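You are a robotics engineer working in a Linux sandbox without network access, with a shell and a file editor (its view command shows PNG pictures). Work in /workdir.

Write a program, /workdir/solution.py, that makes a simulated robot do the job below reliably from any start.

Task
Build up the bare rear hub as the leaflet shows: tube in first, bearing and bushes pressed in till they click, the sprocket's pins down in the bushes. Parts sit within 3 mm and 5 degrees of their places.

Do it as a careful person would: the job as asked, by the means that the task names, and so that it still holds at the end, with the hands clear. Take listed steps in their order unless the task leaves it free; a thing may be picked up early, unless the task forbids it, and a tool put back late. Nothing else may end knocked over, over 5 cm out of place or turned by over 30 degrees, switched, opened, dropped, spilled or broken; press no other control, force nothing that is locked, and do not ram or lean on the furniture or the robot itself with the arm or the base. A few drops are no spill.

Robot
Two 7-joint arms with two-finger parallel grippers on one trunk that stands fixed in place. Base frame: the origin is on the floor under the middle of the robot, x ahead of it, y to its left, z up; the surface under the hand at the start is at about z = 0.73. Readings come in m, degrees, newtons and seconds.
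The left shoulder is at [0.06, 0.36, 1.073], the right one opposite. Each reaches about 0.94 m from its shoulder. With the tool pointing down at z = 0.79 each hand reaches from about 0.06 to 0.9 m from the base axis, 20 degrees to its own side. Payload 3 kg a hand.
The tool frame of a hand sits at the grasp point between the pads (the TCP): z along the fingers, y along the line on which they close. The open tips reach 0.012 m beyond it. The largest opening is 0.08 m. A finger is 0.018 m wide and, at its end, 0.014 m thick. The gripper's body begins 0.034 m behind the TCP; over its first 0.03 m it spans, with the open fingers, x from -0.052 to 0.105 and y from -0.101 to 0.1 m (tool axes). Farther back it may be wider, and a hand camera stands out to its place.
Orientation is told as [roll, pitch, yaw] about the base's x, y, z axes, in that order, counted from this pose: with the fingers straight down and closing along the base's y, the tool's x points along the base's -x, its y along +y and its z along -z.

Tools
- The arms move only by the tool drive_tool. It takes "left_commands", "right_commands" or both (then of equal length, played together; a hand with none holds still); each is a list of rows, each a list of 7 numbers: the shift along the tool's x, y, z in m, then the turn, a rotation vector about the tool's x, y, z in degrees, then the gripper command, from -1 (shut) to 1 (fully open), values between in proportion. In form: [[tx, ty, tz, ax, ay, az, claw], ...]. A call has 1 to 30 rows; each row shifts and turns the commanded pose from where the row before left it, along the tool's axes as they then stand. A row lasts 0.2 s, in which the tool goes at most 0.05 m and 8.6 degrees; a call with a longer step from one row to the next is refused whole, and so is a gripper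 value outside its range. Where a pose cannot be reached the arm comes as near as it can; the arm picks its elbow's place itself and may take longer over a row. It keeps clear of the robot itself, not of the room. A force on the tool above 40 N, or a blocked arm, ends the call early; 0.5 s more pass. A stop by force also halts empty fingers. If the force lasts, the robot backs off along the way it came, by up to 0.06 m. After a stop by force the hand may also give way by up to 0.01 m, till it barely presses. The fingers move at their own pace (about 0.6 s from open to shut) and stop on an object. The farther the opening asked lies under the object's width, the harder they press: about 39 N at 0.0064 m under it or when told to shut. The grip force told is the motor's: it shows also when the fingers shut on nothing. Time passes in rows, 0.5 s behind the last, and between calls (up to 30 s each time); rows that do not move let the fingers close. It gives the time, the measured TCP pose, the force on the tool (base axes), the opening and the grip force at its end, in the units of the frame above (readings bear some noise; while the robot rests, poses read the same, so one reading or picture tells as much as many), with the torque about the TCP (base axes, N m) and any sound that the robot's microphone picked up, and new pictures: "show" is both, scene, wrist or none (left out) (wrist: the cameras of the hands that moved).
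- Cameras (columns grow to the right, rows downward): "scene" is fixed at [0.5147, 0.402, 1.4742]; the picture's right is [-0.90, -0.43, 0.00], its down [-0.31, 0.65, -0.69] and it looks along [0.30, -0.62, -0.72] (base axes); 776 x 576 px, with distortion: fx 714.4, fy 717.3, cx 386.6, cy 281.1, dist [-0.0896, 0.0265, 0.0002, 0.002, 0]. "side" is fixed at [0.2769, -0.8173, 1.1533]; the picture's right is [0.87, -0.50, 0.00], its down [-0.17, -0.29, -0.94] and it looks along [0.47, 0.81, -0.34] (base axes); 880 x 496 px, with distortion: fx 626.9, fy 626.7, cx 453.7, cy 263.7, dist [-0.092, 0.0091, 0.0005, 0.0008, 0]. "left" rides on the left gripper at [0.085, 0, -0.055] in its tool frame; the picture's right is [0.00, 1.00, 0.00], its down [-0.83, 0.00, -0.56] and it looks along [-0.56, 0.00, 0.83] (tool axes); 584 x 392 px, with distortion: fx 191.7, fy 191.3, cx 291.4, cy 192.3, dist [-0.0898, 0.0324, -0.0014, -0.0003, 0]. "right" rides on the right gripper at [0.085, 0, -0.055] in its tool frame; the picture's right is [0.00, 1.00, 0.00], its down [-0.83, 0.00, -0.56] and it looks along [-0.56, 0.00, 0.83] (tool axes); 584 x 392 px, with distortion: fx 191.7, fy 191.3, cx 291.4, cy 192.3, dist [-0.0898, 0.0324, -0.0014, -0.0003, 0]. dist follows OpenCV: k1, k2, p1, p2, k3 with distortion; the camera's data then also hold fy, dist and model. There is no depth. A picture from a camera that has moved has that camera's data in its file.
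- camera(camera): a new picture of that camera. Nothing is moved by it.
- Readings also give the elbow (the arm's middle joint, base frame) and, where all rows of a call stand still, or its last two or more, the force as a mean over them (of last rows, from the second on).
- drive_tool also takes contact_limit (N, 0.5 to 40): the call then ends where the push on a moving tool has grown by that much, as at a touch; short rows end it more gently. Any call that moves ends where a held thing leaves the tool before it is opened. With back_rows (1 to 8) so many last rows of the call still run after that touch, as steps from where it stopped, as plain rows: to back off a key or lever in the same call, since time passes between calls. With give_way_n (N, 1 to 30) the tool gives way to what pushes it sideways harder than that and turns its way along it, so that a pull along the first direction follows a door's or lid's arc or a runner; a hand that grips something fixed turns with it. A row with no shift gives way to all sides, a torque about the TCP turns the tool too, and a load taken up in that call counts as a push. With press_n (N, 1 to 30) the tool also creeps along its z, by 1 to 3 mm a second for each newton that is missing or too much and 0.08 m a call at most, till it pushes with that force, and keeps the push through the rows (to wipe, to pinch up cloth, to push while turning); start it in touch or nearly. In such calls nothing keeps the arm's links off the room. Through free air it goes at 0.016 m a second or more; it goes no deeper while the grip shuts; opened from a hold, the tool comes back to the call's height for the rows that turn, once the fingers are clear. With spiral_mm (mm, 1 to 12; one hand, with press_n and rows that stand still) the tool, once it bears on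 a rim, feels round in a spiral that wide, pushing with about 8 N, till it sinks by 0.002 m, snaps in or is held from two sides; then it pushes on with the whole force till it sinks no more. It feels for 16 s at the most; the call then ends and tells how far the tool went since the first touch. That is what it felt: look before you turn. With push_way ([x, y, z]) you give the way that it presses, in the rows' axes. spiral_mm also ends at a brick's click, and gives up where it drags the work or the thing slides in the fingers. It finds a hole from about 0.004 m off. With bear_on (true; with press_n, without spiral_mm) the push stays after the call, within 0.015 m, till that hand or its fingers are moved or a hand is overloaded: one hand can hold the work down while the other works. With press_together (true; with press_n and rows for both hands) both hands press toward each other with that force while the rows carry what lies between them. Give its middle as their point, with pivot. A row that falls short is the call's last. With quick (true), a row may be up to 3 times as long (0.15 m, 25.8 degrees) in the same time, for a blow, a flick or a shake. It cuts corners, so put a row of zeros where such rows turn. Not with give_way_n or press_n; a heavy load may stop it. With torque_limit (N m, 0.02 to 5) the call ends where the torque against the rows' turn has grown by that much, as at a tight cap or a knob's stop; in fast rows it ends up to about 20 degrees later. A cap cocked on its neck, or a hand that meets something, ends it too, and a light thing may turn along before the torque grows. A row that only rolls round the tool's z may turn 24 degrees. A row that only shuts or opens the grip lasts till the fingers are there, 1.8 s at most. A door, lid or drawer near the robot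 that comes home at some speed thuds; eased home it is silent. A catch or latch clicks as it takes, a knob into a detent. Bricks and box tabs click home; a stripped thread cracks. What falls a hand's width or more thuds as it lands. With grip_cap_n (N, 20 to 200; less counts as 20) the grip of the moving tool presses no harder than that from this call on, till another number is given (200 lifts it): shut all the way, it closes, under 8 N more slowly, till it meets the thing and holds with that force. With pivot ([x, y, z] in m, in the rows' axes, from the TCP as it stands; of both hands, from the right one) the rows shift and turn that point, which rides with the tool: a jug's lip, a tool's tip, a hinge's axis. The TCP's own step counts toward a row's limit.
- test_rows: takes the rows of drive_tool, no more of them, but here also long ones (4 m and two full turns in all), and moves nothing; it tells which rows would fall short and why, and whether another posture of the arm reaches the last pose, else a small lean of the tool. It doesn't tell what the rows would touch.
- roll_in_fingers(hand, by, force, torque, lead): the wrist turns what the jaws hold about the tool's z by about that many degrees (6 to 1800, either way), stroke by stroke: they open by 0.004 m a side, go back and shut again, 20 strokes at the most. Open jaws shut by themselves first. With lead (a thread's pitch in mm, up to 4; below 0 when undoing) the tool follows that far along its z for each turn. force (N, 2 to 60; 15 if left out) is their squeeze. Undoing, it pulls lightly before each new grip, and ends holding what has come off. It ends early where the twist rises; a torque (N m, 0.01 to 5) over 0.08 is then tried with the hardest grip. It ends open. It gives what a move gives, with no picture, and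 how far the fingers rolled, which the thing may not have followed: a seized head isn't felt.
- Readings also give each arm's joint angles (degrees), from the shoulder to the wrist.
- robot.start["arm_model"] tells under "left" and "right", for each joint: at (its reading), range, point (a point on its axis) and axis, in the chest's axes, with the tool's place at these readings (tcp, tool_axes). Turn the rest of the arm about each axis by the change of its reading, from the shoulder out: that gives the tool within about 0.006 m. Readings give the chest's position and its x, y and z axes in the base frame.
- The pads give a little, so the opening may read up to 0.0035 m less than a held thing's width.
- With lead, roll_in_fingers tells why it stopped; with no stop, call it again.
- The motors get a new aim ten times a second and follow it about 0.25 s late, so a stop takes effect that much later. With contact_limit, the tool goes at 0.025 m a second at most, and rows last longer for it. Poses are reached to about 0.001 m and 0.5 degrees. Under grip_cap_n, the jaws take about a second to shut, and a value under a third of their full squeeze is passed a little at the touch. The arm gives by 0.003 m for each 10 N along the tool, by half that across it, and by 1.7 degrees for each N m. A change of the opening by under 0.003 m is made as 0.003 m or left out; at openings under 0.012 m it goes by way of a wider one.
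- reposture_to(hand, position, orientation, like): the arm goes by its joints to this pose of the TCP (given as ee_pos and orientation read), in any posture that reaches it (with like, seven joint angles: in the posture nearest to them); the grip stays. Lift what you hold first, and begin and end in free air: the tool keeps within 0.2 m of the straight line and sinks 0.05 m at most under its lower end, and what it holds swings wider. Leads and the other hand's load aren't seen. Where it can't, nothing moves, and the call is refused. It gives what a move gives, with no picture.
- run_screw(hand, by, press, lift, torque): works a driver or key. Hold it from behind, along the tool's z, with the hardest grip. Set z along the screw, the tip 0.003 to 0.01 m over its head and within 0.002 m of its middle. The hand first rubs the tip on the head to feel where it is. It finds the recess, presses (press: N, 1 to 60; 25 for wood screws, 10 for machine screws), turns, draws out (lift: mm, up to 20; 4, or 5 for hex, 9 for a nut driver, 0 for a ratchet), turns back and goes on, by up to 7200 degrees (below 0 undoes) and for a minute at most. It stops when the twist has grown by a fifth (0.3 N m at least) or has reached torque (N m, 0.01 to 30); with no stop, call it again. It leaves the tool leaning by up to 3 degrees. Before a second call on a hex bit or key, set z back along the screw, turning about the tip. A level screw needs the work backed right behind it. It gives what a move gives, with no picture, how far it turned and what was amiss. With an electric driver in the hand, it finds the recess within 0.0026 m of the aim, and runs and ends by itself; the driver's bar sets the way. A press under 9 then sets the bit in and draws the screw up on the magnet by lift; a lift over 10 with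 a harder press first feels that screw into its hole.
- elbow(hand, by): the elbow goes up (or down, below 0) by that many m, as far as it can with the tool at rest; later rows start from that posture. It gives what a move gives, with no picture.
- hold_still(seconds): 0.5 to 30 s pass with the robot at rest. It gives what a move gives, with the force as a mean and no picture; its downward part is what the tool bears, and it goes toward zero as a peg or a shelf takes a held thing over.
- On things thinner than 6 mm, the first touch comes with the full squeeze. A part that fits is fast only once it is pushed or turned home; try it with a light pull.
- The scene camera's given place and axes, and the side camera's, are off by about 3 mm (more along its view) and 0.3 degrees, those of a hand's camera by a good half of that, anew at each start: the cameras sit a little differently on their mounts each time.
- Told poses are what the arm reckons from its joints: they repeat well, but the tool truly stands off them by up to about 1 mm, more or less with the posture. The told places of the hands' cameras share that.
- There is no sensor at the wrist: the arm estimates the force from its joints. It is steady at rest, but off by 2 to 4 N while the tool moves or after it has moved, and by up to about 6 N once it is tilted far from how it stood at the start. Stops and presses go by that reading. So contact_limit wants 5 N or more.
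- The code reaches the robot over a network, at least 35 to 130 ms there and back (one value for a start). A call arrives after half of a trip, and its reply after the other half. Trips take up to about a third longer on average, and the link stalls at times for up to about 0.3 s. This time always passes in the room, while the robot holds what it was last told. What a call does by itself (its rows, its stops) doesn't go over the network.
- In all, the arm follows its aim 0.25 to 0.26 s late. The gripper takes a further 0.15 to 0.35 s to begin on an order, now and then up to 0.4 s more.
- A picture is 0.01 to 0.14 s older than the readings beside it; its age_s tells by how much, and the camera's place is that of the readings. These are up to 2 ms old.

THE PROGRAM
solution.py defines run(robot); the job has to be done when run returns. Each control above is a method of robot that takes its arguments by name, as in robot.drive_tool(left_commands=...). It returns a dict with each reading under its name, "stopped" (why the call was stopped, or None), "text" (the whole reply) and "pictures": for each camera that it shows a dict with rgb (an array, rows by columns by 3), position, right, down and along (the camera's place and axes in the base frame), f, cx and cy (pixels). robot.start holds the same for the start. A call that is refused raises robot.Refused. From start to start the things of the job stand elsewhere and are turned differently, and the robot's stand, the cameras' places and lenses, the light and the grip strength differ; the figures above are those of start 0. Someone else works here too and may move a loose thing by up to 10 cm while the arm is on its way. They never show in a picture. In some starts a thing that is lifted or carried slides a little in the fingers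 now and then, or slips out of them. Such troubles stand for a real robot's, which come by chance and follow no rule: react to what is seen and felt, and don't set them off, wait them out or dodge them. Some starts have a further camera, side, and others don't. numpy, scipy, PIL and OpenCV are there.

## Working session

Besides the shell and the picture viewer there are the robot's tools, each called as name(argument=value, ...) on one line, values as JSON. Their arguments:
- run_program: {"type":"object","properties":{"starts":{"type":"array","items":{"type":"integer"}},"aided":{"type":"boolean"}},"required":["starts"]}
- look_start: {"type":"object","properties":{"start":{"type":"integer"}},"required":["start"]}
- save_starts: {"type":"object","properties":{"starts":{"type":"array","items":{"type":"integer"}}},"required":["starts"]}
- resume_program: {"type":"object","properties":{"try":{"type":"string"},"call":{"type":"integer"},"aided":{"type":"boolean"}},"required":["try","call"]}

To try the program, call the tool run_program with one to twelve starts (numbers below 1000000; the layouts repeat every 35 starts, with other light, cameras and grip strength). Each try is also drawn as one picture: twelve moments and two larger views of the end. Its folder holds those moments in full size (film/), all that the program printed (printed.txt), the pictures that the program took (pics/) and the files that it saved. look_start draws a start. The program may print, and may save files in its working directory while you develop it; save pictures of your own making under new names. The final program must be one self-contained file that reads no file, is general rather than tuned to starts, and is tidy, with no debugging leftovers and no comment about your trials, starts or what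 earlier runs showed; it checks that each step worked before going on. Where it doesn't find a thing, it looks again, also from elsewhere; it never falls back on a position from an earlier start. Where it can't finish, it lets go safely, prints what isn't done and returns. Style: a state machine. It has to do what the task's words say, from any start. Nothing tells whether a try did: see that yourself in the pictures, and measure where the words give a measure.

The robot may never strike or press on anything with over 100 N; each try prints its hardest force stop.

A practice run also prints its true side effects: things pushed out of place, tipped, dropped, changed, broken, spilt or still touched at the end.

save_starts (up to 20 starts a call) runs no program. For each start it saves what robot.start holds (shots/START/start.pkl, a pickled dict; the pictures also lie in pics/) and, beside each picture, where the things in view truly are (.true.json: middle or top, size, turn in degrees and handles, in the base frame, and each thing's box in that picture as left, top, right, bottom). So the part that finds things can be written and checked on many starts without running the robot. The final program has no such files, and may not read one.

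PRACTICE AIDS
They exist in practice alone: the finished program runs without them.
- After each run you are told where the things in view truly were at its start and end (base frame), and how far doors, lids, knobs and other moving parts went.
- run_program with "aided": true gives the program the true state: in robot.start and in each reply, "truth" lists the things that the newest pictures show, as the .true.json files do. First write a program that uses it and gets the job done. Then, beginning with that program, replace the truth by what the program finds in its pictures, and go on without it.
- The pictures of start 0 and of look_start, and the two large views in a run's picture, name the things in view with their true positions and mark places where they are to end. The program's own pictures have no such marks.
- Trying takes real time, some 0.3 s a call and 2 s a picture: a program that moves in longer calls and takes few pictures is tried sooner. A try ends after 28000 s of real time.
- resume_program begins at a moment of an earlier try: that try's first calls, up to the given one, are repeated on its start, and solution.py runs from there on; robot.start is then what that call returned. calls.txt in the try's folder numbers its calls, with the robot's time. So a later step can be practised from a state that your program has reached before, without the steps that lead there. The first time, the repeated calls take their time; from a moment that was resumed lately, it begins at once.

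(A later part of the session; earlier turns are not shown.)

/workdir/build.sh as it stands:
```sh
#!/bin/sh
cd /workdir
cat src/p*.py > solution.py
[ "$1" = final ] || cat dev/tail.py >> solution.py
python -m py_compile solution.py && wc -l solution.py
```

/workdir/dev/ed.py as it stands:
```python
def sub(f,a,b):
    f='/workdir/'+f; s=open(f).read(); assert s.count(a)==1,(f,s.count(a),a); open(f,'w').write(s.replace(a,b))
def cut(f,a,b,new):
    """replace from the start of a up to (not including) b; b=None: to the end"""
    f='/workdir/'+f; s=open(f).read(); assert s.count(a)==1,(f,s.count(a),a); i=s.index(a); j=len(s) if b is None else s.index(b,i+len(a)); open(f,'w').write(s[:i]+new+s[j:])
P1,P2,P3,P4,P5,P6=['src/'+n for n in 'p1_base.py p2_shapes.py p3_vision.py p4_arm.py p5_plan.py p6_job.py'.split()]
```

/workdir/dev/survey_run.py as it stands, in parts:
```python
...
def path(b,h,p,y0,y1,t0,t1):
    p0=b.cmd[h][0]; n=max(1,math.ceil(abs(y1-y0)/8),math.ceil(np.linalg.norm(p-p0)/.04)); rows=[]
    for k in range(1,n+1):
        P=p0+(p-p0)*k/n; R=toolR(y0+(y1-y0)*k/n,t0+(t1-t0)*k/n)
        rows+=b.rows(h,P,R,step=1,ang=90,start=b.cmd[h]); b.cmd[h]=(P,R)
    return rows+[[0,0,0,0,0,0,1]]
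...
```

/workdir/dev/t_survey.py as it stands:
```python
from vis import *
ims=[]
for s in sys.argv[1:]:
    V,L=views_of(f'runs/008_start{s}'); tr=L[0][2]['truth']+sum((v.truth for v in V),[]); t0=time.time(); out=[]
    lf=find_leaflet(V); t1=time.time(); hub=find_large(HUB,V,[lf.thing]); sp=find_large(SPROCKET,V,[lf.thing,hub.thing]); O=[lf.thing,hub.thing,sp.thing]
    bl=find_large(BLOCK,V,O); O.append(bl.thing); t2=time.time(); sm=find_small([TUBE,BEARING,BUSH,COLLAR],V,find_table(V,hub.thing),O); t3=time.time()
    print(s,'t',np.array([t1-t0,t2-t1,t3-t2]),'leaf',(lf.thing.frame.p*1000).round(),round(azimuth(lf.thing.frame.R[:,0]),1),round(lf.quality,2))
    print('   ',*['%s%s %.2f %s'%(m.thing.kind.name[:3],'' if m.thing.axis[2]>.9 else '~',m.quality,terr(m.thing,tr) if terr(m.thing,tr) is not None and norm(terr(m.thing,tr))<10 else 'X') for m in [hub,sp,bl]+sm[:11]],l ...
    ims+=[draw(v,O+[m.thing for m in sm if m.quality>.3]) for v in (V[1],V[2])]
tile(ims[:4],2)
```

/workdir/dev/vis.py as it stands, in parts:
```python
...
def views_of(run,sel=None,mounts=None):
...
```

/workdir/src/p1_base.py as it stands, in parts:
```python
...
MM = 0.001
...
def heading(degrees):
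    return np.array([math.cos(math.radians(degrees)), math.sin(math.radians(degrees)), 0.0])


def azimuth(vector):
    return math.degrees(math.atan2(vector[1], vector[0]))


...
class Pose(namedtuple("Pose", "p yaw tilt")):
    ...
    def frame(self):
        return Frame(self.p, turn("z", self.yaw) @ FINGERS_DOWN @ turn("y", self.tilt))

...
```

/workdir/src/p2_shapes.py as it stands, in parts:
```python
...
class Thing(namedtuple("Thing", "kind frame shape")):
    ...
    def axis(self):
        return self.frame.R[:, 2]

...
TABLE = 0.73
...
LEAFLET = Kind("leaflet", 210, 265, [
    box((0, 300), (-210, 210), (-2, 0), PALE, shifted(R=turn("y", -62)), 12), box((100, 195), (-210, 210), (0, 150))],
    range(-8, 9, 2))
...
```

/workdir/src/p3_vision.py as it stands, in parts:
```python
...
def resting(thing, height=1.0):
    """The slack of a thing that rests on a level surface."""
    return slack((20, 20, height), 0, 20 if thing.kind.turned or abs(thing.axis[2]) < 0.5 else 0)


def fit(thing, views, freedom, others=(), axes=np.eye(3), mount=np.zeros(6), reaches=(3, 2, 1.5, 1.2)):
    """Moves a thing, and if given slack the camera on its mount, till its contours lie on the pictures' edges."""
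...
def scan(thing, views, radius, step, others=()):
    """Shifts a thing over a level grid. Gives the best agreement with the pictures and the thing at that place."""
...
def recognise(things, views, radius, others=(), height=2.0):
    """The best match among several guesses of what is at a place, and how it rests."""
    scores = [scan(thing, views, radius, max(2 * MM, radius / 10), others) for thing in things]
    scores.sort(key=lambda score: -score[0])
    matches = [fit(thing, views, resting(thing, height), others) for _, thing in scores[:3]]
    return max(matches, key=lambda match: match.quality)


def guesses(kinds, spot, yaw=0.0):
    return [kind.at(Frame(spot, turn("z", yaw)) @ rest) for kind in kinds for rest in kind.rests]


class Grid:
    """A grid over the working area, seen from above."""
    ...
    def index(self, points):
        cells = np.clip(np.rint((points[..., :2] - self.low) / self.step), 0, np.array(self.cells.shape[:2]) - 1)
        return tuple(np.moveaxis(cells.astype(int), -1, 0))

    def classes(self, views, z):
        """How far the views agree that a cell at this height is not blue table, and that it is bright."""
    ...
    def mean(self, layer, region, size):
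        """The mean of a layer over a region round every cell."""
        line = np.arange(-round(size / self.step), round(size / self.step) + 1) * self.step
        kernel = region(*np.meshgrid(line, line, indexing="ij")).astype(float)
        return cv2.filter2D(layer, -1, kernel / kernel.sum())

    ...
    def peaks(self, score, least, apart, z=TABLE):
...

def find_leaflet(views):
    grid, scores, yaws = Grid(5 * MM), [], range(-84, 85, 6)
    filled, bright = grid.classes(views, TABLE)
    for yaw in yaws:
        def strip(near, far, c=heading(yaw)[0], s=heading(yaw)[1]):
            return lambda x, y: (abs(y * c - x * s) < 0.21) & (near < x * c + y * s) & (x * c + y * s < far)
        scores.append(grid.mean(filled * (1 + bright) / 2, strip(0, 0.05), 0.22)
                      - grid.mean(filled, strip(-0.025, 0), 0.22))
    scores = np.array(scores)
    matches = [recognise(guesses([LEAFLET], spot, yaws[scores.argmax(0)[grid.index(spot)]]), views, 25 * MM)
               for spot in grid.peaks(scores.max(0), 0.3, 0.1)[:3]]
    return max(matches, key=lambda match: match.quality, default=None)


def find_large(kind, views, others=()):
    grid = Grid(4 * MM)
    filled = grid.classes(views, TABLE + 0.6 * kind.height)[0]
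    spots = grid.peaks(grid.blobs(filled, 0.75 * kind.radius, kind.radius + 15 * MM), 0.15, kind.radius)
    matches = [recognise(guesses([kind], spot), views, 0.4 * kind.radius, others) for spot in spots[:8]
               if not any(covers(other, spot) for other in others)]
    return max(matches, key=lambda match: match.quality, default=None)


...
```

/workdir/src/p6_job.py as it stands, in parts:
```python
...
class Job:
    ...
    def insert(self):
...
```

View /workdir/dev/t.png

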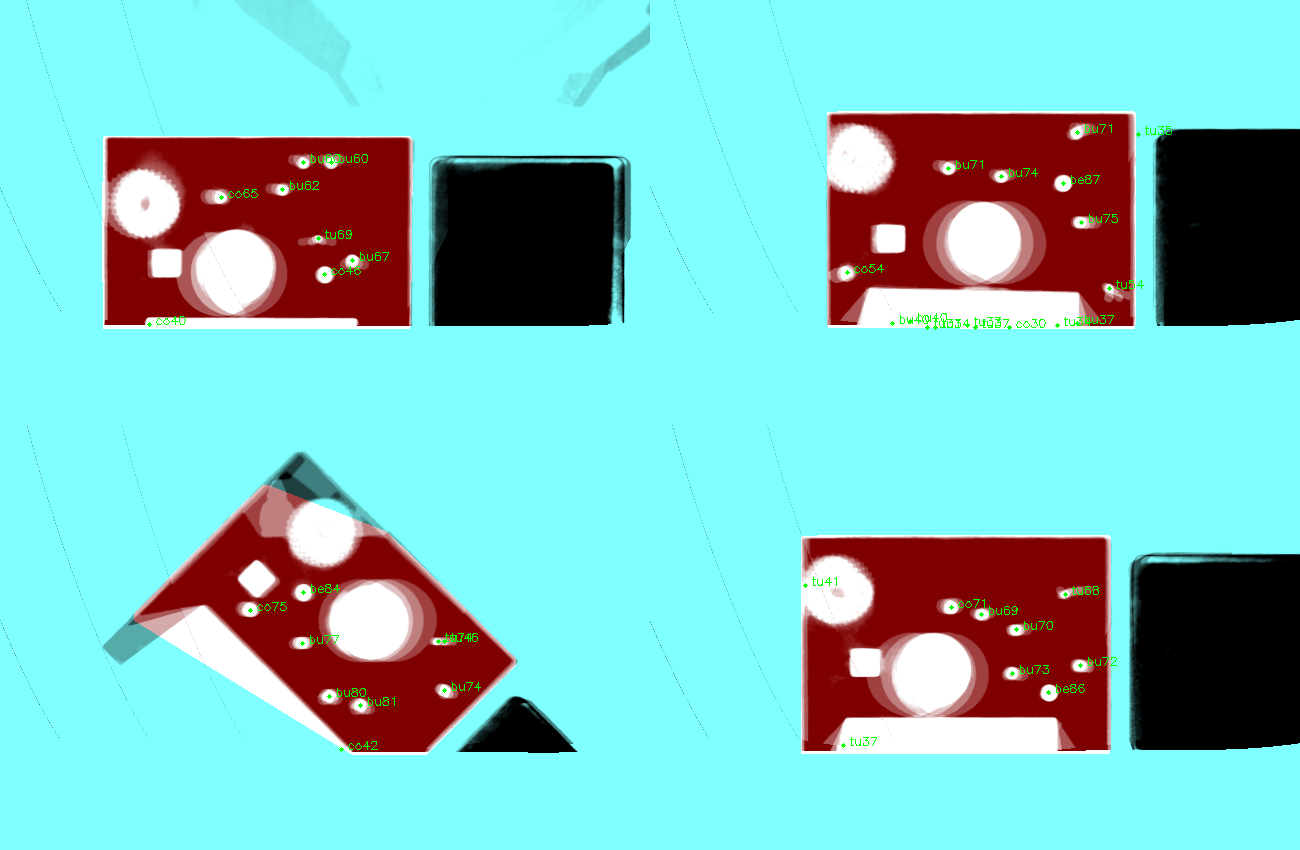

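```bash
cd /workdir && cat > /tmp/e.py <<'E'
import sys; sys.path.insert(0,'/workdir/dev')
from ed import *
cut(P3,'    scores = [scan(thing, views, radius','def guesses','''    scores = [scan(thing, views, radius, max(2 * MM, radius / 10), others) for thing in things]
    ranks = {}
    for _, thing in sorted(scores, key=lambda score: -score[0]):
        ranks.setdefault((thing.kind, round(thing.axis[2])), []).append(thing)
    matches = [fit(thing, views, resting(thing, height), others)
               for rank in ranks.values() for thing in rank[:3 if len(ranks) == 1 else 1]]
    return max(matches, key=lambda match: match.quality)


''')
E
python /tmp/e.py; python dev/t_survey.py 7 8 9 10 20 | sed 's/\[ *-\?[0-9]\.[^]]*\]//g'
```

```text
7 t  leaf [734. 330. 731.] 90.0 0.61
    hub 0.70  spr 0.65  blo 0.67  bea 0.87  bus 0.76  bus 0.74  bus 0.72  bus 0.71  col 0.55  tub 0.54  bus 0.41 X bus 0.41 X bus 0.41 X bus 0.38 X 30
8 t  leaf [ 942. -150.  730.] -0.1 0.76
    hub 0.64  spr 0.59  blo 0.59  bea 0.81  tub 0.69  bus 0.68  col 0.66  bus 0.63  bus 0.60  bus 0.60  col 0.44 X tub~ 0.29 X bus~ 0.27 X tub~ 0.23 X 16
9 t  leaf [ 889. -152.  732.] 0.1 0.85
    hub 0.82  spr 0.76  blo 0.71  bus 0.74  tub 0.72  bea 0.72  bus 0.71  bus 0.69  bus 0.66  col~ 0.46  tub~ 0.29 X tub~ 0.27 X tub~ 0.26 X tub~ 0.26 X 27
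10 t  leaf [889. -51. 731.] 0.0 0.78
    hub 0.81  spr 0.78  blo 0.78  bea 0.87  bus 0.74  bus 0.72  col 0.72  bus 0.71  bus 0.69  tub 0.69  tub~ 0.41 X tub~ 0.37 X tub~ 0.24 X tub~ 0.24 X 20
20 t  leaf [807. -96. 733.] -45.0 0.8
    hub 0.88  spr 0.86  blo 0.76  bea 0.85  bus 0.81  bus 0.81  bus 0.78  col 0.76  bus 0.75  tub 0.74  tub 0.73  col~ 0.42 X tub~ 0.20 X tub 0.07 X 12
```

```bash
cd /workdir && cat > /tmp/e.py <<'E'
import sys; sys.path.insert(0,'/workdir/dev')
from ed import *
cut(P3,'def find_leaflet(','def find_large','''def find_leaflet(views):
    """The leaflet's foot is a bright strip with bare table before it and beyond its ends."""
    grid, scores, yaws = Grid(5 * MM), [], range(-84, 85, 6)
    filled, bright = grid.classes(views, TABLE)
    for yaw in yaws:
        def strip(layer, across, along, c=heading(yaw)[0], s=heading(yaw)[1]):
            return grid.mean(layer, lambda x, y: (across[0] < x * c + y * s) & (x * c + y * s < across[1])
                             & (along[0] <= abs(y * c - x * s)) & (abs(y * c - x * s) < along[1]), 0.27)
        scores.append(strip(filled * (1 + bright) / 2, (0, 0.05), (0, 0.21)) - strip(filled, (-0.025, 0), (0, 0.21))
                      - 0.7 * strip(filled, (-0.01, 0.015), (0.225, 0.26)))
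    scores = np.array(scores)
    matches = [recognise(guesses([LEAFLET], spot, yaws[scores.argmax(0)[grid.index(spot)]]), views, 30 * MM)
               for spot in grid.peaks(scores.max(0), max(0.1, scores.max() - 0.15), 0.1)[:3]]
    return max(matches, key=lambda match: match.quality, default=None)


''')
E
python /tmp/e.py; cat > dev/t5.py <<'E'
from vis import *
for s in '0 1 2 3 4 5 6 7 8 9 10 20'.split():
    V,L=views_of(f'runs/008_start{s}'); lf=find_leaflet(V); print(s,(lf.thing.frame.p*1000).round(),round(azimuth(lf.thing.frame.R[:,0]),1),round(lf.quality,2))
E
python dev/t5.py; ./build.sh
```

```text
0 [ 942. -150.  730.] -0.2 0.81
1 [882.  12. 732.] -0.3 0.73
2 [ 873. -129.  731.] -2.9 0.75
3 [884. -72. 732.] -0.1 0.64
4 [ 877. -103.  731.] 0.9 0.74
5 [892. -50. 731.] 0.0 0.44
6 [883. -55. 732.] 0.2 0.5
7 [883.  -3. 731.] -1.0 0.43
8 [ 942. -150.  730.] -0.1 0.76
9 [ 889. -152.  732.] 0.1 0.85
10 [889. -51. 731.] 0.0 0.78
20 [807. -96. 733.] -45.0 0.8
1367 solution.py
```

run_program(starts=[1,2,3,4,5,6], aided=true)

```text
start 1: the program ran to its end; ended at 337 s after 103 calls; force stops 0; side effects: none; picture: runs/010_start1/film.png
truly, at the start (base frame, m): bare rear hub middle [0.786, 0.048, 0.774], turned -92.0 degrees; black bearing spacer tube middle [0.722, 0.158, 0.751], turned 61.0 degrees; rear sprocket middle [0.631, -0.191, 0.749], turned 19.0 degrees; axle collar middle [0.617, 0.046, 0.742], turned -124.0 degrees; sealed wheel bearing middle [0.797, 0.228, 0.735], turned 83.0 degrees; rubber cush bush middle [0.576, -0.02, 0.744], turned 2.0 degrees; rubber cush bush middle [0.621, 0.159, 0.744], turned -159.0 degrees; rubber cush bush middle [0.681, -0.018, 0.744], turned -83.0 degrees; rubber cush bush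 middle [0.664, 0.26, 0.744], turned 3.0 degrees; collar block middle [0.775, -0.17, 0.737], turned -90.0 degrees; blue plastic tray middle [0.76, 0.545, 0.745], turned -90.0 degrees; rear hub leaflet middle [0.976, 0.011, 0.863], turned -90.0 degrees
truly, at the end (base frame, m): bare rear hub middle [0.786, 0.048, 0.774], turned -92.0 degrees; black bearing spacer tube middle [0.722, 0.158, 0.751], turned 61.0 degrees; rear sprocket middle [0.631, -0.191, 0.749], turned 19.0 degrees; axle collar middle [0.617, 0.046, 0.742], turned -124.0 degrees; sealed wheel bearing middle [0.797, 0.228, 0.735], turned 83.0 degrees; rubber cush bush middle [0.576, -0.02, 0.744], turned 2.0 degrees; rubber cush bush middle [0.621, 0.159, 0.744], turned -159.0 degrees; rubber cush bush middle [0.681, -0.018, 0.744], turned -83.0 degrees; rubber cush bush middle [0.664, 0.26, 0.744], turned 3.0 degrees; rear hub leaflet middle [0.976, 0.011, 0.863], turned -90.0 degrees; collar block middle [0.775, -0.17, 0.737], turned -90.0 degrees; blue plastic tray middle [0.76, 0.545, 0.745], turned -90.0 degrees
Setback: the tube is not where it was.
Setback: the tube is not where it was.
Setback: the tube is not where it was.
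Setback: the tube is not where it was.
Setback: the tube is not where it was.
Setback: the tube is not where it was.
Not done: tube, bearing, bush, bush, bush, bush, sprocket, collar

start 2: the program ran to its end; ended at 586 s after 328 calls; force stops 0; side effects: none; picture: runs/010_start2/film.png
truly, at the start (base frame, m): bare rear hub middle [0.762, -0.075, 0.774], turned -87.0 degrees; black bearing spacer tube middle [0.723, 0.036, 0.751], turned 4.0 degrees; rear sprocket middle [0.63, -0.285, 0.749], turned -88.0 degrees; axle collar middle [0.771, -0.359, 0.742], turned 123.0 degrees; sealed wheel bearing middle [0.679, 0.077, 0.735], turned -3.0 degrees; rubber cush bush middle [0.788, 0.168, 0.744], turned 169.0 degrees; rubber cush bush middle [0.647, -0.032, 0.744], turned -2.0 degrees; rubber cush bush middle [0.626, 0.032, 0.744], turned 74.0 degrees; rubber cush bush middle [0.58, -0.029, 0.744], turned -110.0 degrees; collar block middle [0.775, -0.27, 0.737], turned -90.0 degrees
truly, at the end (base frame, m): bare rear hub middle [0.762, -0.075, 0.774], turned -87.0 degrees; black bearing spacer tube middle [0.762, -0.075, 0.79], turned 35.0 degrees; rear sprocket middle [0.762, -0.075, 0.801], turned 3.0 degrees; axle collar middle [0.771, -0.359, 0.742], turned 123.0 degrees; sealed wheel bearing middle [0.762, -0.075, 0.816], turned -18.0 degrees; rubber cush bush middle [0.732, -0.049, 0.784], turned 138.0 degrees; rubber cush bush middle [0.792, -0.102, 0.784], turned -62.0 degrees; rubber cush bush middle [0.735, -0.105, 0.784], turned -76.0 degrees; rubber cush bush middle [0.789, -0.045, 0.784], turned -49.0 degrees; blue plastic tray middle [0.76, 0.445, 0.745], turned -90.0 degrees
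Setback: the tube is not where it was.
Setback: the hub is not where it was.
Setback: the hub is not in sight.
Setback: the hub is not in sight.
Setback: the hub is not in sight.
Setback: the hub is not in sight.
Not done: sprocket, collar

start 3: the program ran to its end; ended at 616 s after 341 calls; force stops 0; side effects: none; picture: runs/010_start3/film.png
truly, at the start (base frame, m): bare rear hub middle [0.773, 0.041, 0.774], turned -106.0 degrees; black bearing spacer tube middle [0.575, 0.146, 0.751], turned -36.0 degrees; rear sprocket middle [0.641, -0.26, 0.749], turned -65.0 degrees; axle collar middle [0.765, -0.29, 0.742], turned 59.0 degrees; sealed wheel bearing middle [0.825, 0.216, 0.735], turned 157.0 degrees; rubber cush bush middle [0.676, -0.086, 0.744], turned -92.0 degrees; rubber cush bush middle [0.561, 0.006, 0.744], turned -164.0 degrees; rubber cush bush middle [0.621, 0.127, 0.744], turned 85.0 degrees; rubber cush bush middle [0.667, 0.217, 0.744], turned -26.0 degrees; collar block middle [0.775, -0.22, 0.737], turned -90.0 degrees
truly, at the end (base frame, m): bare rear hub middle [0.771, 0.043, 0.774], turned -110.0 degrees; black bearing spacer tube middle [0.771, 0.043, 0.79], turned -26.0 degrees; rear sprocket middle [0.771, 0.044, 0.801], turned -20.0 degrees; axle collar middle [0.765, -0.29, 0.742], turned 59.0 degrees; sealed wheel bearing middle [0.771, 0.043, 0.816], turned 130.0 degrees; rubber cush bush middle [0.807, 0.06, 0.784], turned -62.0 degrees; rubber cush bush middle [0.788, 0.007, 0.784], turned 120.0 degrees; rubber cush bush middle [0.754, 0.079, 0.784], turned -170.0 degrees; rubber cush bush middle [0.735, 0.026, 0.784], turned 139.0 degrees; blue plastic tray middle [0.76, 0.495, 0.745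], turned -90.0 degrees
Setback: the hub is not where it was.
Setback: the hub is not in sight.
Setback: the hub is not in sight.
Setback: the hub is not in sight.
Setback: the hub is not in sight.
Setback: the hub is not in sight.
Not done: sprocket, collar

start 4: the program ran to its end; ended at 643 s after 326 calls; force stops 0; side effects: none; picture: runs/010_start4/film.png
truly, at the start (base frame, m): bare rear hub middle [0.778, -0.174, 0.774], turned -90.0 degrees; black bearing spacer tube middle [0.568, 0.021, 0.751], turned -146.0 degrees; rear sprocket middle [0.634, -0.356, 0.749], turned -4.0 degrees; axle collar middle [0.619, -0.104, 0.742], turned -66.0 degrees; sealed wheel bearing middle [0.72, -0.025, 0.735], turned 44.0 degrees; rubber cush bush middle [0.623, 0.121, 0.744], turned 22.0 degrees; rubber cush bush middle [0.81, 0.023, 0.744], turned -37.0 degrees; rubber cush bush middle [0.668, -0.208, 0.744], turned 30.0 degrees; rubber cush bush middle [0.618, -0.166, 0.744], turned -5.0 degrees; collar block middle [0.775, -0.32, 0.737], turned -90.0 degrees
truly, at the end (base frame, m): bare rear hub middle [0.782, -0.171, 0.774], turned -92.0 degrees; black bearing spacer tube middle [0.782, -0.171, 0.79], turned -120.0 degrees; rear sprocket middle [0.781, -0.171, 0.801], turned 88.0 degrees; axle collar middle [0.619, -0.104, 0.742], turned -66.0 degrees; sealed wheel bearing middle [0.782, -0.171, 0.816], turned 60.0 degrees; rubber cush bush middle [0.809, -0.2, 0.784], turned -54.0 degrees; rubber cush bush middle [0.811, -0.144, 0.784], turned -61.0 degrees; rubber cush bush middle [0.752, -0.198, 0.784], turned 31.0 degrees; rubber cush bush middle [0.755, -0.141, 0.784], turned 11.0 degrees; blue plastic tray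 middle [0.76, 0.395, 0.745], turned -90.0 degrees; collar block middle [0.775, -0.32, 0.737], turned -90.0 degrees
Setback: the tube is not where it was.
Setback: the tube is not where it was.
Setback: the hub is not where it was.
Setback: the hub is not in sight.
Setback: the hub is not in sight.
Setback: the hub is not in sight.
Not done: sprocket, collar

start 5: the program ran to its end; ended at 281 s after 91 calls; force stops 0; side effects: none; picture: runs/010_start5/film.png
truly, at the start (base frame, m): bare rear hub middle [0.78, -0.05, 0.774], turned -90.0 degrees; black bearing spacer tube middle [0.85, 0.06, 0.751], turned 153.0 degrees; rear sprocket middle [0.628, -0.22, 0.749], turned -73.0 degrees; axle collar middle [0.773, -0.3, 0.742], turned 41.0 degrees; sealed wheel bearing middle [0.621, -0.085, 0.735], turned -33.0 degrees; rubber cush bush middle [0.619, -0.019, 0.744], turned 28.0 degrees; rubber cush bush middle [0.752, 0.121, 0.744], turned 94.0 degrees; rubber cush bush middle [0.688, 0.129, 0.744], turned -38.0 degrees; rubber cush bush middle [0.843, 0.153, 0.744], turned -95.0 degrees; collar block middle [0.775, -0.22, 0.737], turned -90.0 degrees
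truly, at the end (base frame, m): bare rear hub middle [0.78, -0.05, 0.774], turned -90.0 degrees; black bearing spacer tube middle [0.85, 0.06, 0.751], turned 153.0 degrees; rear sprocket middle [0.628, -0.22, 0.749], turned -73.0 degrees; axle collar middle [0.773, -0.3, 0.742], turned 41.0 degrees; sealed wheel bearing middle [0.621, -0.085, 0.735], turned -33.0 degrees; rubber cush bush middle [0.619, -0.019, 0.744], turned 28.0 degrees; rubber cush bush middle [0.752, 0.121, 0.744], turned 94.0 degrees; rubber cush bush middle [0.688, 0.129, 0.744], turned -38.0 degrees; rubber cush bush middle [0.843, 0.153, 0.744], turned -95.0 degrees; rear hub leaflet middle [0.984, -0.05, 0.863], turned -90.0 degrees; collar block middle [0.775, -0.22, 0.737], turned -90.0 degrees
Setback: the tube is not where it was.
Setback: the leaflet is not in sight.
Setback: the tube is not where it was.
Setback: the tube is not where it was.
Setback: the leaflet is not in sight.
Setback: the tube is not where it was.
Not done: tube, bearing, bush, bush, bush, bush, sprocket, collar

start 6: the program ran to its end; ended at 748 s after 339 calls; force stops 0; side effects: none; picture: runs/010_start6/film.png
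truly, at the start (base frame, m): bare rear hub middle [0.747, 0.013, 0.774], turned 2.0 degrees; black bearing spacer tube middle [0.816, -0.103, 0.751], turned 148.0 degrees; rear sprocket middle [0.631, -0.176, 0.749], turned 29.0 degrees; axle collar middle [0.769, -0.11, 0.742], turned 75.0 degrees; sealed wheel bearing middle [0.804, 0.133, 0.735], turned -173.0 degrees; rubber cush bush middle [0.636, 0.228, 0.744], turned -16.0 degrees; rubber cush bush middle [0.679, 0.127, 0.744], turned 125.0 degrees; rubber cush bush middle [0.577, 0.134, 0.744], turned -107.0 degrees; rubber cush bush middle [0.542, 0.183, 0.744], turned -157.0 degrees; collar block middle [0.775, -0.22, 0.737], turned -90.0 degrees; rear hub leaflet middle [0.975, -0.055, 0.863], turned -90.0 degrees
truly, at the end (base frame, m): bare rear hub middle [0.748, 0.015, 0.774], turned 2.0 degrees; black bearing spacer tube middle [0.748, 0.015, 0.79], turned 163.0 degrees; rear sprocket middle [0.749, 0.015, 0.801], turned 2.0 degrees; axle collar middle [0.769, -0.11, 0.742], turned 75.0 degrees; sealed wheel bearing middle [0.748, 0.015, 0.816], turned 141.0 degrees; rubber cush bush middle [0.777, -0.013, 0.784], turned -106.0 degrees; rubber cush bush middle [0.719, 0.042, 0.784], turned -85.0 degrees; rubber cush bush middle [0.721, -0.014, 0.784], turned -121.0 degrees; rubber cush bush middle [0.776, 0.044, 0.784], turned 173.0 degrees; rear hub leaflet middle [0.975, -0.055, 0.863], turned -90.0 degrees; collar block middle [0.775, -0.22, 0.737], turned -90.0 degrees
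Setback: the tube is not where it was.
Setback: the tube is not where it was.
Setback: the tube is not where it was.
Setback: the tube is not where it was.
Setback: the tube is not where it was.
Setback: the hub is not where it was.
Not done: sprocket, collar
```

```bash
cd /workdir; tail -qn1 runs/010_start*/diag.txt; cat > dev/dg.sh <<'E'
#!/bin/sh
# compact diag: dg.sh run
grep -v "^carry\|^align\|^choose\|^recover\|^press\|^inspect" /workdir/runs/$1*/diag.txt | grep -v "r [0-6] {'contact_limit': 8}.*[0-9] $\|l [0-6] {'contact_limit': 8}.*[0-9] $" | sed "s/{'contact_limit': 8}//; s/stopped in row/stop/; s/(.* hand): //; s/the force on the tool changed.*//; s/relocate_hub hub/hub/; s/check_load/cl/; s/  */ /g"
E
chmod +x dev/dg.sh; dev/dg.sh 010_start3 | head -150
```

```text
end t452 calls 104 sim 336.4
end t755 calls 329 sim 585.8
end t795 calls 342 sim 615.4
end t825 calls 327 sim 643.4
end t370 calls 92 sim 281.1
end t947 calls 340 sim 747.7
begin #0 t0 
 #2 reposture_to [-6.2, -25.3, 0.4, 149.4, -0.1, 55.8, -185.6]
 #4 reposture_to [-5.6, -25.2, -0.4, 149.3, -0.1, 56.0, -185.9]
survey #4 t11 
 lea[885. -70. 863.] hub[776. 42. 774.] spr[ 643. -261. 749.] blo[ 778. -222. 737.] col[ 767. -293. 742.] bus[678. -86. 744.] tub[578. 148. 751.] bus[564. 7. 744.] bea[827. 219. 735.] bus[624. 128. 744.] bus[670. 219. 744.]
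calibrate #14 t92 right
 #22 fit calibrate hub q0.89 err[-0.6 -0.3 -1. ] tilt0
approach #22 t116 right tube [577.7 148.1 751. ] c13.2 y180 t20 [ 0. 0. 39.]
 #25 relocate tube q0.46 [575.3 145.4 751. ] err[ 0.3 -0.6 0. ] tilt0
grasp #25 t121 right tube [575.3 145.4 751. ] c11.0 y195 t15 [ 0. 0. 39.]
 #28 relocate tube q0.66 [575.1 145.2 751. ] err[ 0.1 -0.8 0. ] tilt0
 #30 r 12 [574.9 146.5 765.6] F [-0.6, 0.1, 0.6] g 0.041 
 #32 fit grasp tube q0.70 err[ 0.8 -2.2 0. ] tilt0 load [-9.1 0.1 35.7] up15.1
 #35 fit cl tube q0.75 err[ 0.6 -1.7 0.2] tilt0 load [-9.1 0.1 35.6] up15.1
 #35 fit cl tube q0.77 err[ 1. -1.6 0.8] tilt0 load [-8.7 0.2 35.1] up15.5
 #35 hub q0.84 [772.1 40.4 773.8] err[-0.9 -0.6 -0.2] tilt0
 #38 fit cl tube q0.54 err[-0.7 -1.1 -0.5] tilt0 load [-9.1 0.2 35.6] up15.1
 #38 fit cl tube q0.59 err[-1.2 -1.5 -0.5] tilt0 load [-10.5 0.3 35.3] up17.1
 #38 hub q0.86 [772.1 40.4 773.7] err[-0.9 -0.6 -0.3] tilt0
insert #38 t142 right reach14.4 y210 t15
 #42 r 18 [772.4 40.9 832.3] F [0.3, 1.7, 0.3] g 0.0161 
 #43 fit cl tube q0.68 err[-0.7 -2. 0.1] tilt0 load [-9.1 0.2 35.6] up15.1
 #43 fit cl tube q0.72 err[-0.2 -1.8 0.8] tilt0 load [-8.7 0.3 35. ] up15.9
 #47 hub q0.83 [772. 40.6 773.8] err[-1. -0.4 -0.2] tilt0
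 #47 fit inspect tube q0.25 err[-1. 0.6 32.6] tilt0
calibrate #48 t163 left
 #56 elbow [15.2, 67.9, 1.5, 38.6, 13.6, 78.0, 72.3]
 #57 fit calibrate hub q0.90 err[ 0.3 -0. -2.1] tilt0
approach #57 t182 left bearing [827.1 218.6 735. ] c5.5 y-165 t15 [ 0. 0. 81.]
 #61 elbow [-3.8, 39.4, 19.7, 96.4, -33.0, 36.2, -129.5]
 #62 relocate bearing q0.91 [825.7 215.7 735. ] err[ 0.7 -0.3 -0. ] tilt0
grasp #62 t194 left bearing [825.7 215.7 735. ] c1.5 y-165 t15 [ 0. 0. 81.]
 #64 elbow [5.1, 48.2, 8.4, 79.0, -19.1, 41.2, -141.9]
 #66 relocate bearing q0.89 [825.6 215.9 735.1] err[ 0.6 -0.1 0.1] tilt0
 #68 l 12 [825.1 216.7 746.2] F [-1.0, 2.0, -0.7] g 0.056 
 #70 fit grasp bearing q0.79 err[0.2 0.5 0. ] tilt0 load [-5.3 -0.2 17.7] up15.0
 #73 elbow [10.1, 37.6, 16.2, 100.0, -23.4, 30.4, -154.2]
 #74 fit cl bearing q0.67 err[0.2 0.2 0.2] tilt0 load [-5.3 -0.2 17.7] up15.0
 #74 fit cl bearing q0.68 err[0.1 0.2 0.1] tilt0 load [-5.5 -0.2 17.7] up16.1
 #74 hub q0.90 [773.4 40.7 774. ] err[ 0.4 -0.3 -0. ] tilt0
 #76 elbow [11.7, 49.1, 16.6, 79.6, -22.5, 39.3, -158.0]
 #78 fit cl bearing q0.34 err[1.2 0.2 2.1] tilt1 load [-4.9 -0.2 18.2] up15.0
 #78 fit cl bearing q0.72 err[0.8 0.3 0.7] tilt1 load [-5.8 -0.2 19.4] up17.5
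 #78 hub q0.89 [773.3 40.8 774.1] err[ 0.3 -0.2 0.1] tilt0
insert #78 t223 left reach3.1 y-195 t15
 #83 l 2 {'press_n': 10, 'spiral_mm': 3} [771.7 43.1 831.5] F [3.7, -4.3, 6.3] g 0.0304 
 #84 fit cl bearing q0.68 err[0.8 0. 0.3] tilt0 load [-5.9 -0.2 19.4] up17.5
 #84 fit cl bearing q0.72 err[0.9 0. 0.1] tilt0 load [-5.7 -0.2 19.6] up15.8
 #89 elbow [19.3, 49.1, 6.6, 77.6, -10.8, 39.2, -164.8]
 #90 hub q0.85 [772.3 42.5 773.9] err[ 0.3 -0.5 -0.1] tilt0
 #90 fit inspect bearing q0.84 err[ 0.4 -0.3 -0.4] tilt0
 #95 l 8 {'press_n': 30} [777.2 42.1 834.4] F [-1.0, 4.1, 31.5] g 0.0 heard: snap
 #100 hub q0.83 [772.3 42.8 774. ] err[ 0.3 -0.2 -0. ] tilt0
 #100 fit inspect bearing q0.84 err[ 0.3 -0.1 0.6] tilt0
approach #100 t298 left bush [667.1 217.1 744. ] c4.6 y-135 t10 [-40. 0. 40.]
 #103 relocate bush q0.84 [667.5 216.5 744. ] err[ 0.5 -0.5 0. ] tilt0
grasp #103 t308 left bush [667.5 216.5 744. ] c4.6 y-135 t10 [-40. 0. 40.]
 #106 relocate bush q0.87 [667.2 216.6 744.1] err[ 0.2 -0.4 0.1] tilt0
 #108 l 12 [667. 217.2 753.2] F [-1.2, 0.1, -0.3] g 0.047 
 #110 fit grasp bush q0.76 err[-0.4 -0.8 0. ] tilt0 load [-5.5 -0.1 25.4] up10.1
 #113 elbow [34.3, 55.9, -16.6, 61.5, 23.0, 71.2, 44.8]
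 #114 fit cl bush q0.78 err[ 1.5 0.3 -0.2] tilt0 load [-5.5 -0.1 25.4] up10.1
 #114 fit cl bush q0.80 err[1.2 0.2 0.2] tilt0 load [-5.3 -0.1 25. ] up10.8
 #114 hub q0.85 [772.2 43.1 774. ] err[0.2 0.1 0. ] tilt0
 #116 elbow [34.0, 56.2, -16.5, 60.8, 23.3, 71.9, 45.3]
 #118 fit cl bush q0.73 err[ 1.7 0.3 -0.2] tilt0 load [-5.5 -0.1 25.4] up10.1
 #118 fit cl bush q0.75 err[1.4 0.1 0.3] tilt0 load [-5.2 -0.1 25. ] up10.8
 #118 hub q0.80 [772.4 43.1 774.2] err[0.4 0.1 0.2] tilt0
insert #118 t339 left reach11.1 y30 t10
 #122 l 14 [734.9 25.9 802.9] F [-0.3, 1.1, -2.5] g 0.0228 
 #123 fit cl bush q0.72 err[ 1.4 0.1 -0. ] tilt0 load [-5.5 -0.1 25.4] up10.1
 #123 fit cl bush q0.76 err[ 1.8 0.4 -0.2] tilt0 load [-6.4 -0.1 25.4] up11.7
 #127 hub q0.73 [772.2 43.2 774. ] err[0.2 0.2 0. ] tilt0
 #127 fit inspect bush q0.78 err[ 1.1 -0.1 -0.2] tilt0
 #130 elbow [35.4, 53.9, -17.0, 65.6, 25.0, 67.4, 59.0]
 #133 l 8 {'press_n': 30} [731.4 20.9 810.5] F [-5.0, 3.4, 31.5] g 0.0 heard: snap
 #138 elbow [33.2, 53.5, -13.5, 65.4, 26.8, 69.7, 58.5]
 #139 hub q0.78 [772.2 43.1 774. ] err[1.2 0.1 0. ] tilt0
 #139 fit inspect bush q0.76 err[ 1.1 -0.1 0. ] tilt0
approach #139 t382 left bush [621. 125.8 744. ] c5.8 y-180 t5 [ 0. 40. 40.]
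 #143 relocate bush q0.86 [621.1 126.2 744. ] err[ 0.1 -0.8 0. ] tilt0
grasp #143 t395 left bush [621.1 126.2 744. ] c5.8 y-180 t5 [ 0. 40. 40.]
 #146 relocate bush q0.88 [620.8 126.3 744.3] err[-0.2 -0.7 0.3] tilt0
 #148 l 12 [620.1 126.7 753.9] F [0.2, -1.0, -1.7] g 0.0496 
 #150 fit grasp bush q0.76 err[-0.7 -0.3 0.1] tilt0 load [-2.8 -0.1 25.6] up5.1
 #153 fit cl bush q0.78 err[ 0.5 -1.4 -0.1] tilt0 load [-2.8 -0.1 25.6] up5.1
 #153 fit cl bush q0.82 err[ 0.3 -1. 0.4] tilt0 load [-2.6 -0.1 25.2] up6.1
 #153 hub q0.84 [772.1 42.4 774. ] err[ 1.1 -0.6 0. ] tilt0
 #156 fit cl bush q0.72 err[ 0.7 -1.1 0.4] tilt0 load [-2.8 -0.1 25.6] up5.1
 #156 fit cl bush q0.75 err[ 0.5 -0.6 0.9] tilt0 load [-2.4 -0. 25.2] up5.9
 #156 hub q0.81 [772.1 42.5 774.2] err[ 1.1 -0.5 0.2] tilt0
insert #156 t422 left reach11.5 y-75 t5
 #160 l 15 [754.9 78.4 802.9] F [-0.2, 0.1, -2.7] g 0.0231 
 #161 fit cl bush q0.67 err[ 0.2 -1.4 -0.4] tilt0 load [-2.8 -0.1 25.7] up5.1
 #161 fit cl bush q0.73 err[ 0.4 -2. -0.6] tilt0 load [-3.9 -0. 25.7] up6.9
 #165 hub q0.75 [772.1 42.6 774.1] err[ 1.1 -0.4 0.1] tilt0
 #165 fit inspect bush q0.80 err[ 1.1 -0.2 -0.4] tilt0
 #170 l 8 {'press_n': 30} [754.4 85.6 810.5] F [-7.6, 2.6, 32.7] g 0.0 heard: snap
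 #175 hub q0.77 [771.8 42.7 774. ] err[ 0.8 -0.3 0. ] tilt0
 #175 fit inspect bush q0.82 err[0.8 0.9 1.4] tilt0
approach #175 t456 left bush [678.5 -86.3 744. ] c6.5 y-195 t15 [40. 0. 40.]
 #178 elbow [24.3, 35.8, 15.1, 102.2, -27.3, 31.7, -137.5]
 #179 relocate bush q0.81 [676.2 -86.1 744. ] err[ 0.2 -0.1 0. ] tilt0
grasp #179 t466 left bush [676.2 -86.1 744. ] c6.5 y-195 t15 [40. 0. 40.]
 #181 elbow [24.0, 45.2, 15.5, 85.8, -26.2, 38.0, -142.3]
 #183 relocate bush q0.90 [676.1 -86. 744.1] err[0.1 0. 0.1] tilt0
 #185 l 12 [674.4 -85.9 755.8] F [-2.0, 0.1, -0.8] g 0.0469 
 #187 fit grasp bush q0.64 err[-0.3 1. -0.9] tilt0 load [-8.4 -0.3 26.8] up14.8
 #190 fit cl bush q0.68 err[-1.3 -0.4 -1.4] tilt0 load [-8.4 -0.2 26.7] up14.8
 #190 fit cl bush q0.74 err[-0.1 -0.2 -0. ] tilt0 load [-7. -0.1 25.6] up15.4
 #190 hub q0.81 [771.9 42.6 774.1] err[ 0.9 -0.4 0.1] tilt0
 #193 fit cl bush q0.59 err[-1.2 0. -1.5] tilt0 load [-8.4 -0.3 26.7] up14.8
 #193 fit cl bush q0.64 err[-0. 0.3 -0.3] tilt0 load [-6.9 -0.2 25.8] up14.8
 #193 hub q0.77 [771.8 42.6 774.4] err[ 0.8 -0.4 0.4] tilt0
insert #193 t493 left reach12.6 y-165 t15
 #197 l 16 [808.5 59.8 813.3] F [1.5, 1.2, -2.8] g 0.0228 stop 15 
 #198 l 2 {'press_n': 10, 'spiral_mm': 3} [807.8 60.4 803.3] F [-0.9, -0.1, -0.3] g 0.0228 stop 2 it sank and bears again, or is held from
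 #199 fit cl bush q0.63 err[-1. -0.1 -1.1] tilt0 load [-8.4 -0.3 26.8] up14.8
 #199 fit cl bush q0.69 err[-1.4 -0.2 -1.1] tilt0 load [-9.4 -0.3 26.5] up16.9
 #203 hub q0.80 [771.5 42.5 774.2] err[ 0.5 -0.5 0.2] tilt0
 #203 fit inspect bush q0.77 err[-0.2 -0.6 -0.6] tilt0
 #208 l 8 {'press_n': 30} [811.3 61.1 811.8] F [-3.1, 4.4, 31.4] g 0.0 heard: snap
 #213 hub q0.81 [771.2 43. 774.1] err[ 0.2 -0. 0.1] tilt0
 #213 fit inspect bush q0.77 err[1.5 0.7 1.2] tilt0
approach #213 t534 left bush [563.7 6.8 744. ] c12.0 y-150 t15 [ -0. -40. 40.]
 #216 relocate bush q0.83 [561.8 6.1 744. ] err[0.8 0.1 0. ] tilt0
grasp #216 t541 left bush [561.8 6.1 744. ] c12.0 y-150 t15 [ -0. -40. 40.]
 #219 relocate bush q0.89 [561.6 6.1 744.1] err[0.6 0.1 0.1] tilt0
 #221 l 12 [560.8 6. 754.9] F [-1.0, 0.1, 0.3] g 0.0469 
 #223 fit grasp bush q0.76 err[ 0.2 -0.3 0. ] tilt0 load [-7. -0.1 26.5] up15.0
 #226 elbow [9.4, 56.8, 24.0, 67.8, -19.6, 45.4, -191.8]
 #227 fit cl bush q0.76 err[ 0.5 1. -0.7] tilt0 load [-7. -0.1 26.5] up15.0
 #227 fit cl bush q0.77 err[ 0.7 0.7 -0.3] tilt0 load [-6.7 -0.1 26.1] up15.3
 #227 hub q0.88 [772. 42.8 774. ] err[ 1. -0.2 -0. ] tilt0
 #229 elbow [15.3, 55.2, 14.8, 68.1, -9.6, 43.9, -196.8]
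 #231 fit cl bush q0.67 err[-0.2 0.4 -0.7] tilt0 load [-6.9 -0.1 26.5] up15.0
 #231 fit cl bush q0.69 err[ 0.3 -0.1 0.1] tilt0 load [-6. -0.1 25.9] up14.9
 #231 hub q0.79 [771.7 43.1 774.3] err[0.7 0.1 0.3] tilt0
insert #231 t570 left reach12.0 y-225 t15
 #235 l 15 [788.1 7. 813.3] F [-0.6, 0.1, -0.4] g 0.0227 stop 7 
 #236 l 2 {'press_n': 10, 'spiral_mm': 3} [787.9 7.8 803.5] F [0.4, 0.7, -0.4] g 0.0227 stop 2 it sank and bears again, or is held from
 #237 fit cl bush q0.67 err[ 0.6 0.1 -0.6] tilt0 load [-6.9 -0.1 26.5] up15.0
 #237 fit cl bush q0.70 err[ 0.2 0.4 -0.8] tilt0 load [-7.9 -0.1 26.5] up16.6
 #241 hub q0.80 [772. 42.8 774. ] err[ 1. -0.2 -0. ] tilt0
 #241 fit inspect bush q0.83 err[ 1.1 -0.4 0.3] tilt0
 #246 l 8 {'press_n': 30} [794. 4.8 811.3] F [-3.0, 2.0, 31.0] g 0.0 heard: snap
 #251 hub q0.80 [771.7 43.2 774.1] err[0.7 0.2 0.1] tilt0
 #251 fit inspect bush q0.82 err[ 0.8 0.1 -0.1] tilt0
approach #252 t612 right sprocket [ 641.5 -261.2 749. ] c8.6 y115 t20 [ 0. 0. 52.]
 #255 elbow [5.9, 21.6, 13.6, 121.1, -38.7, 42.2, -66.6]
```

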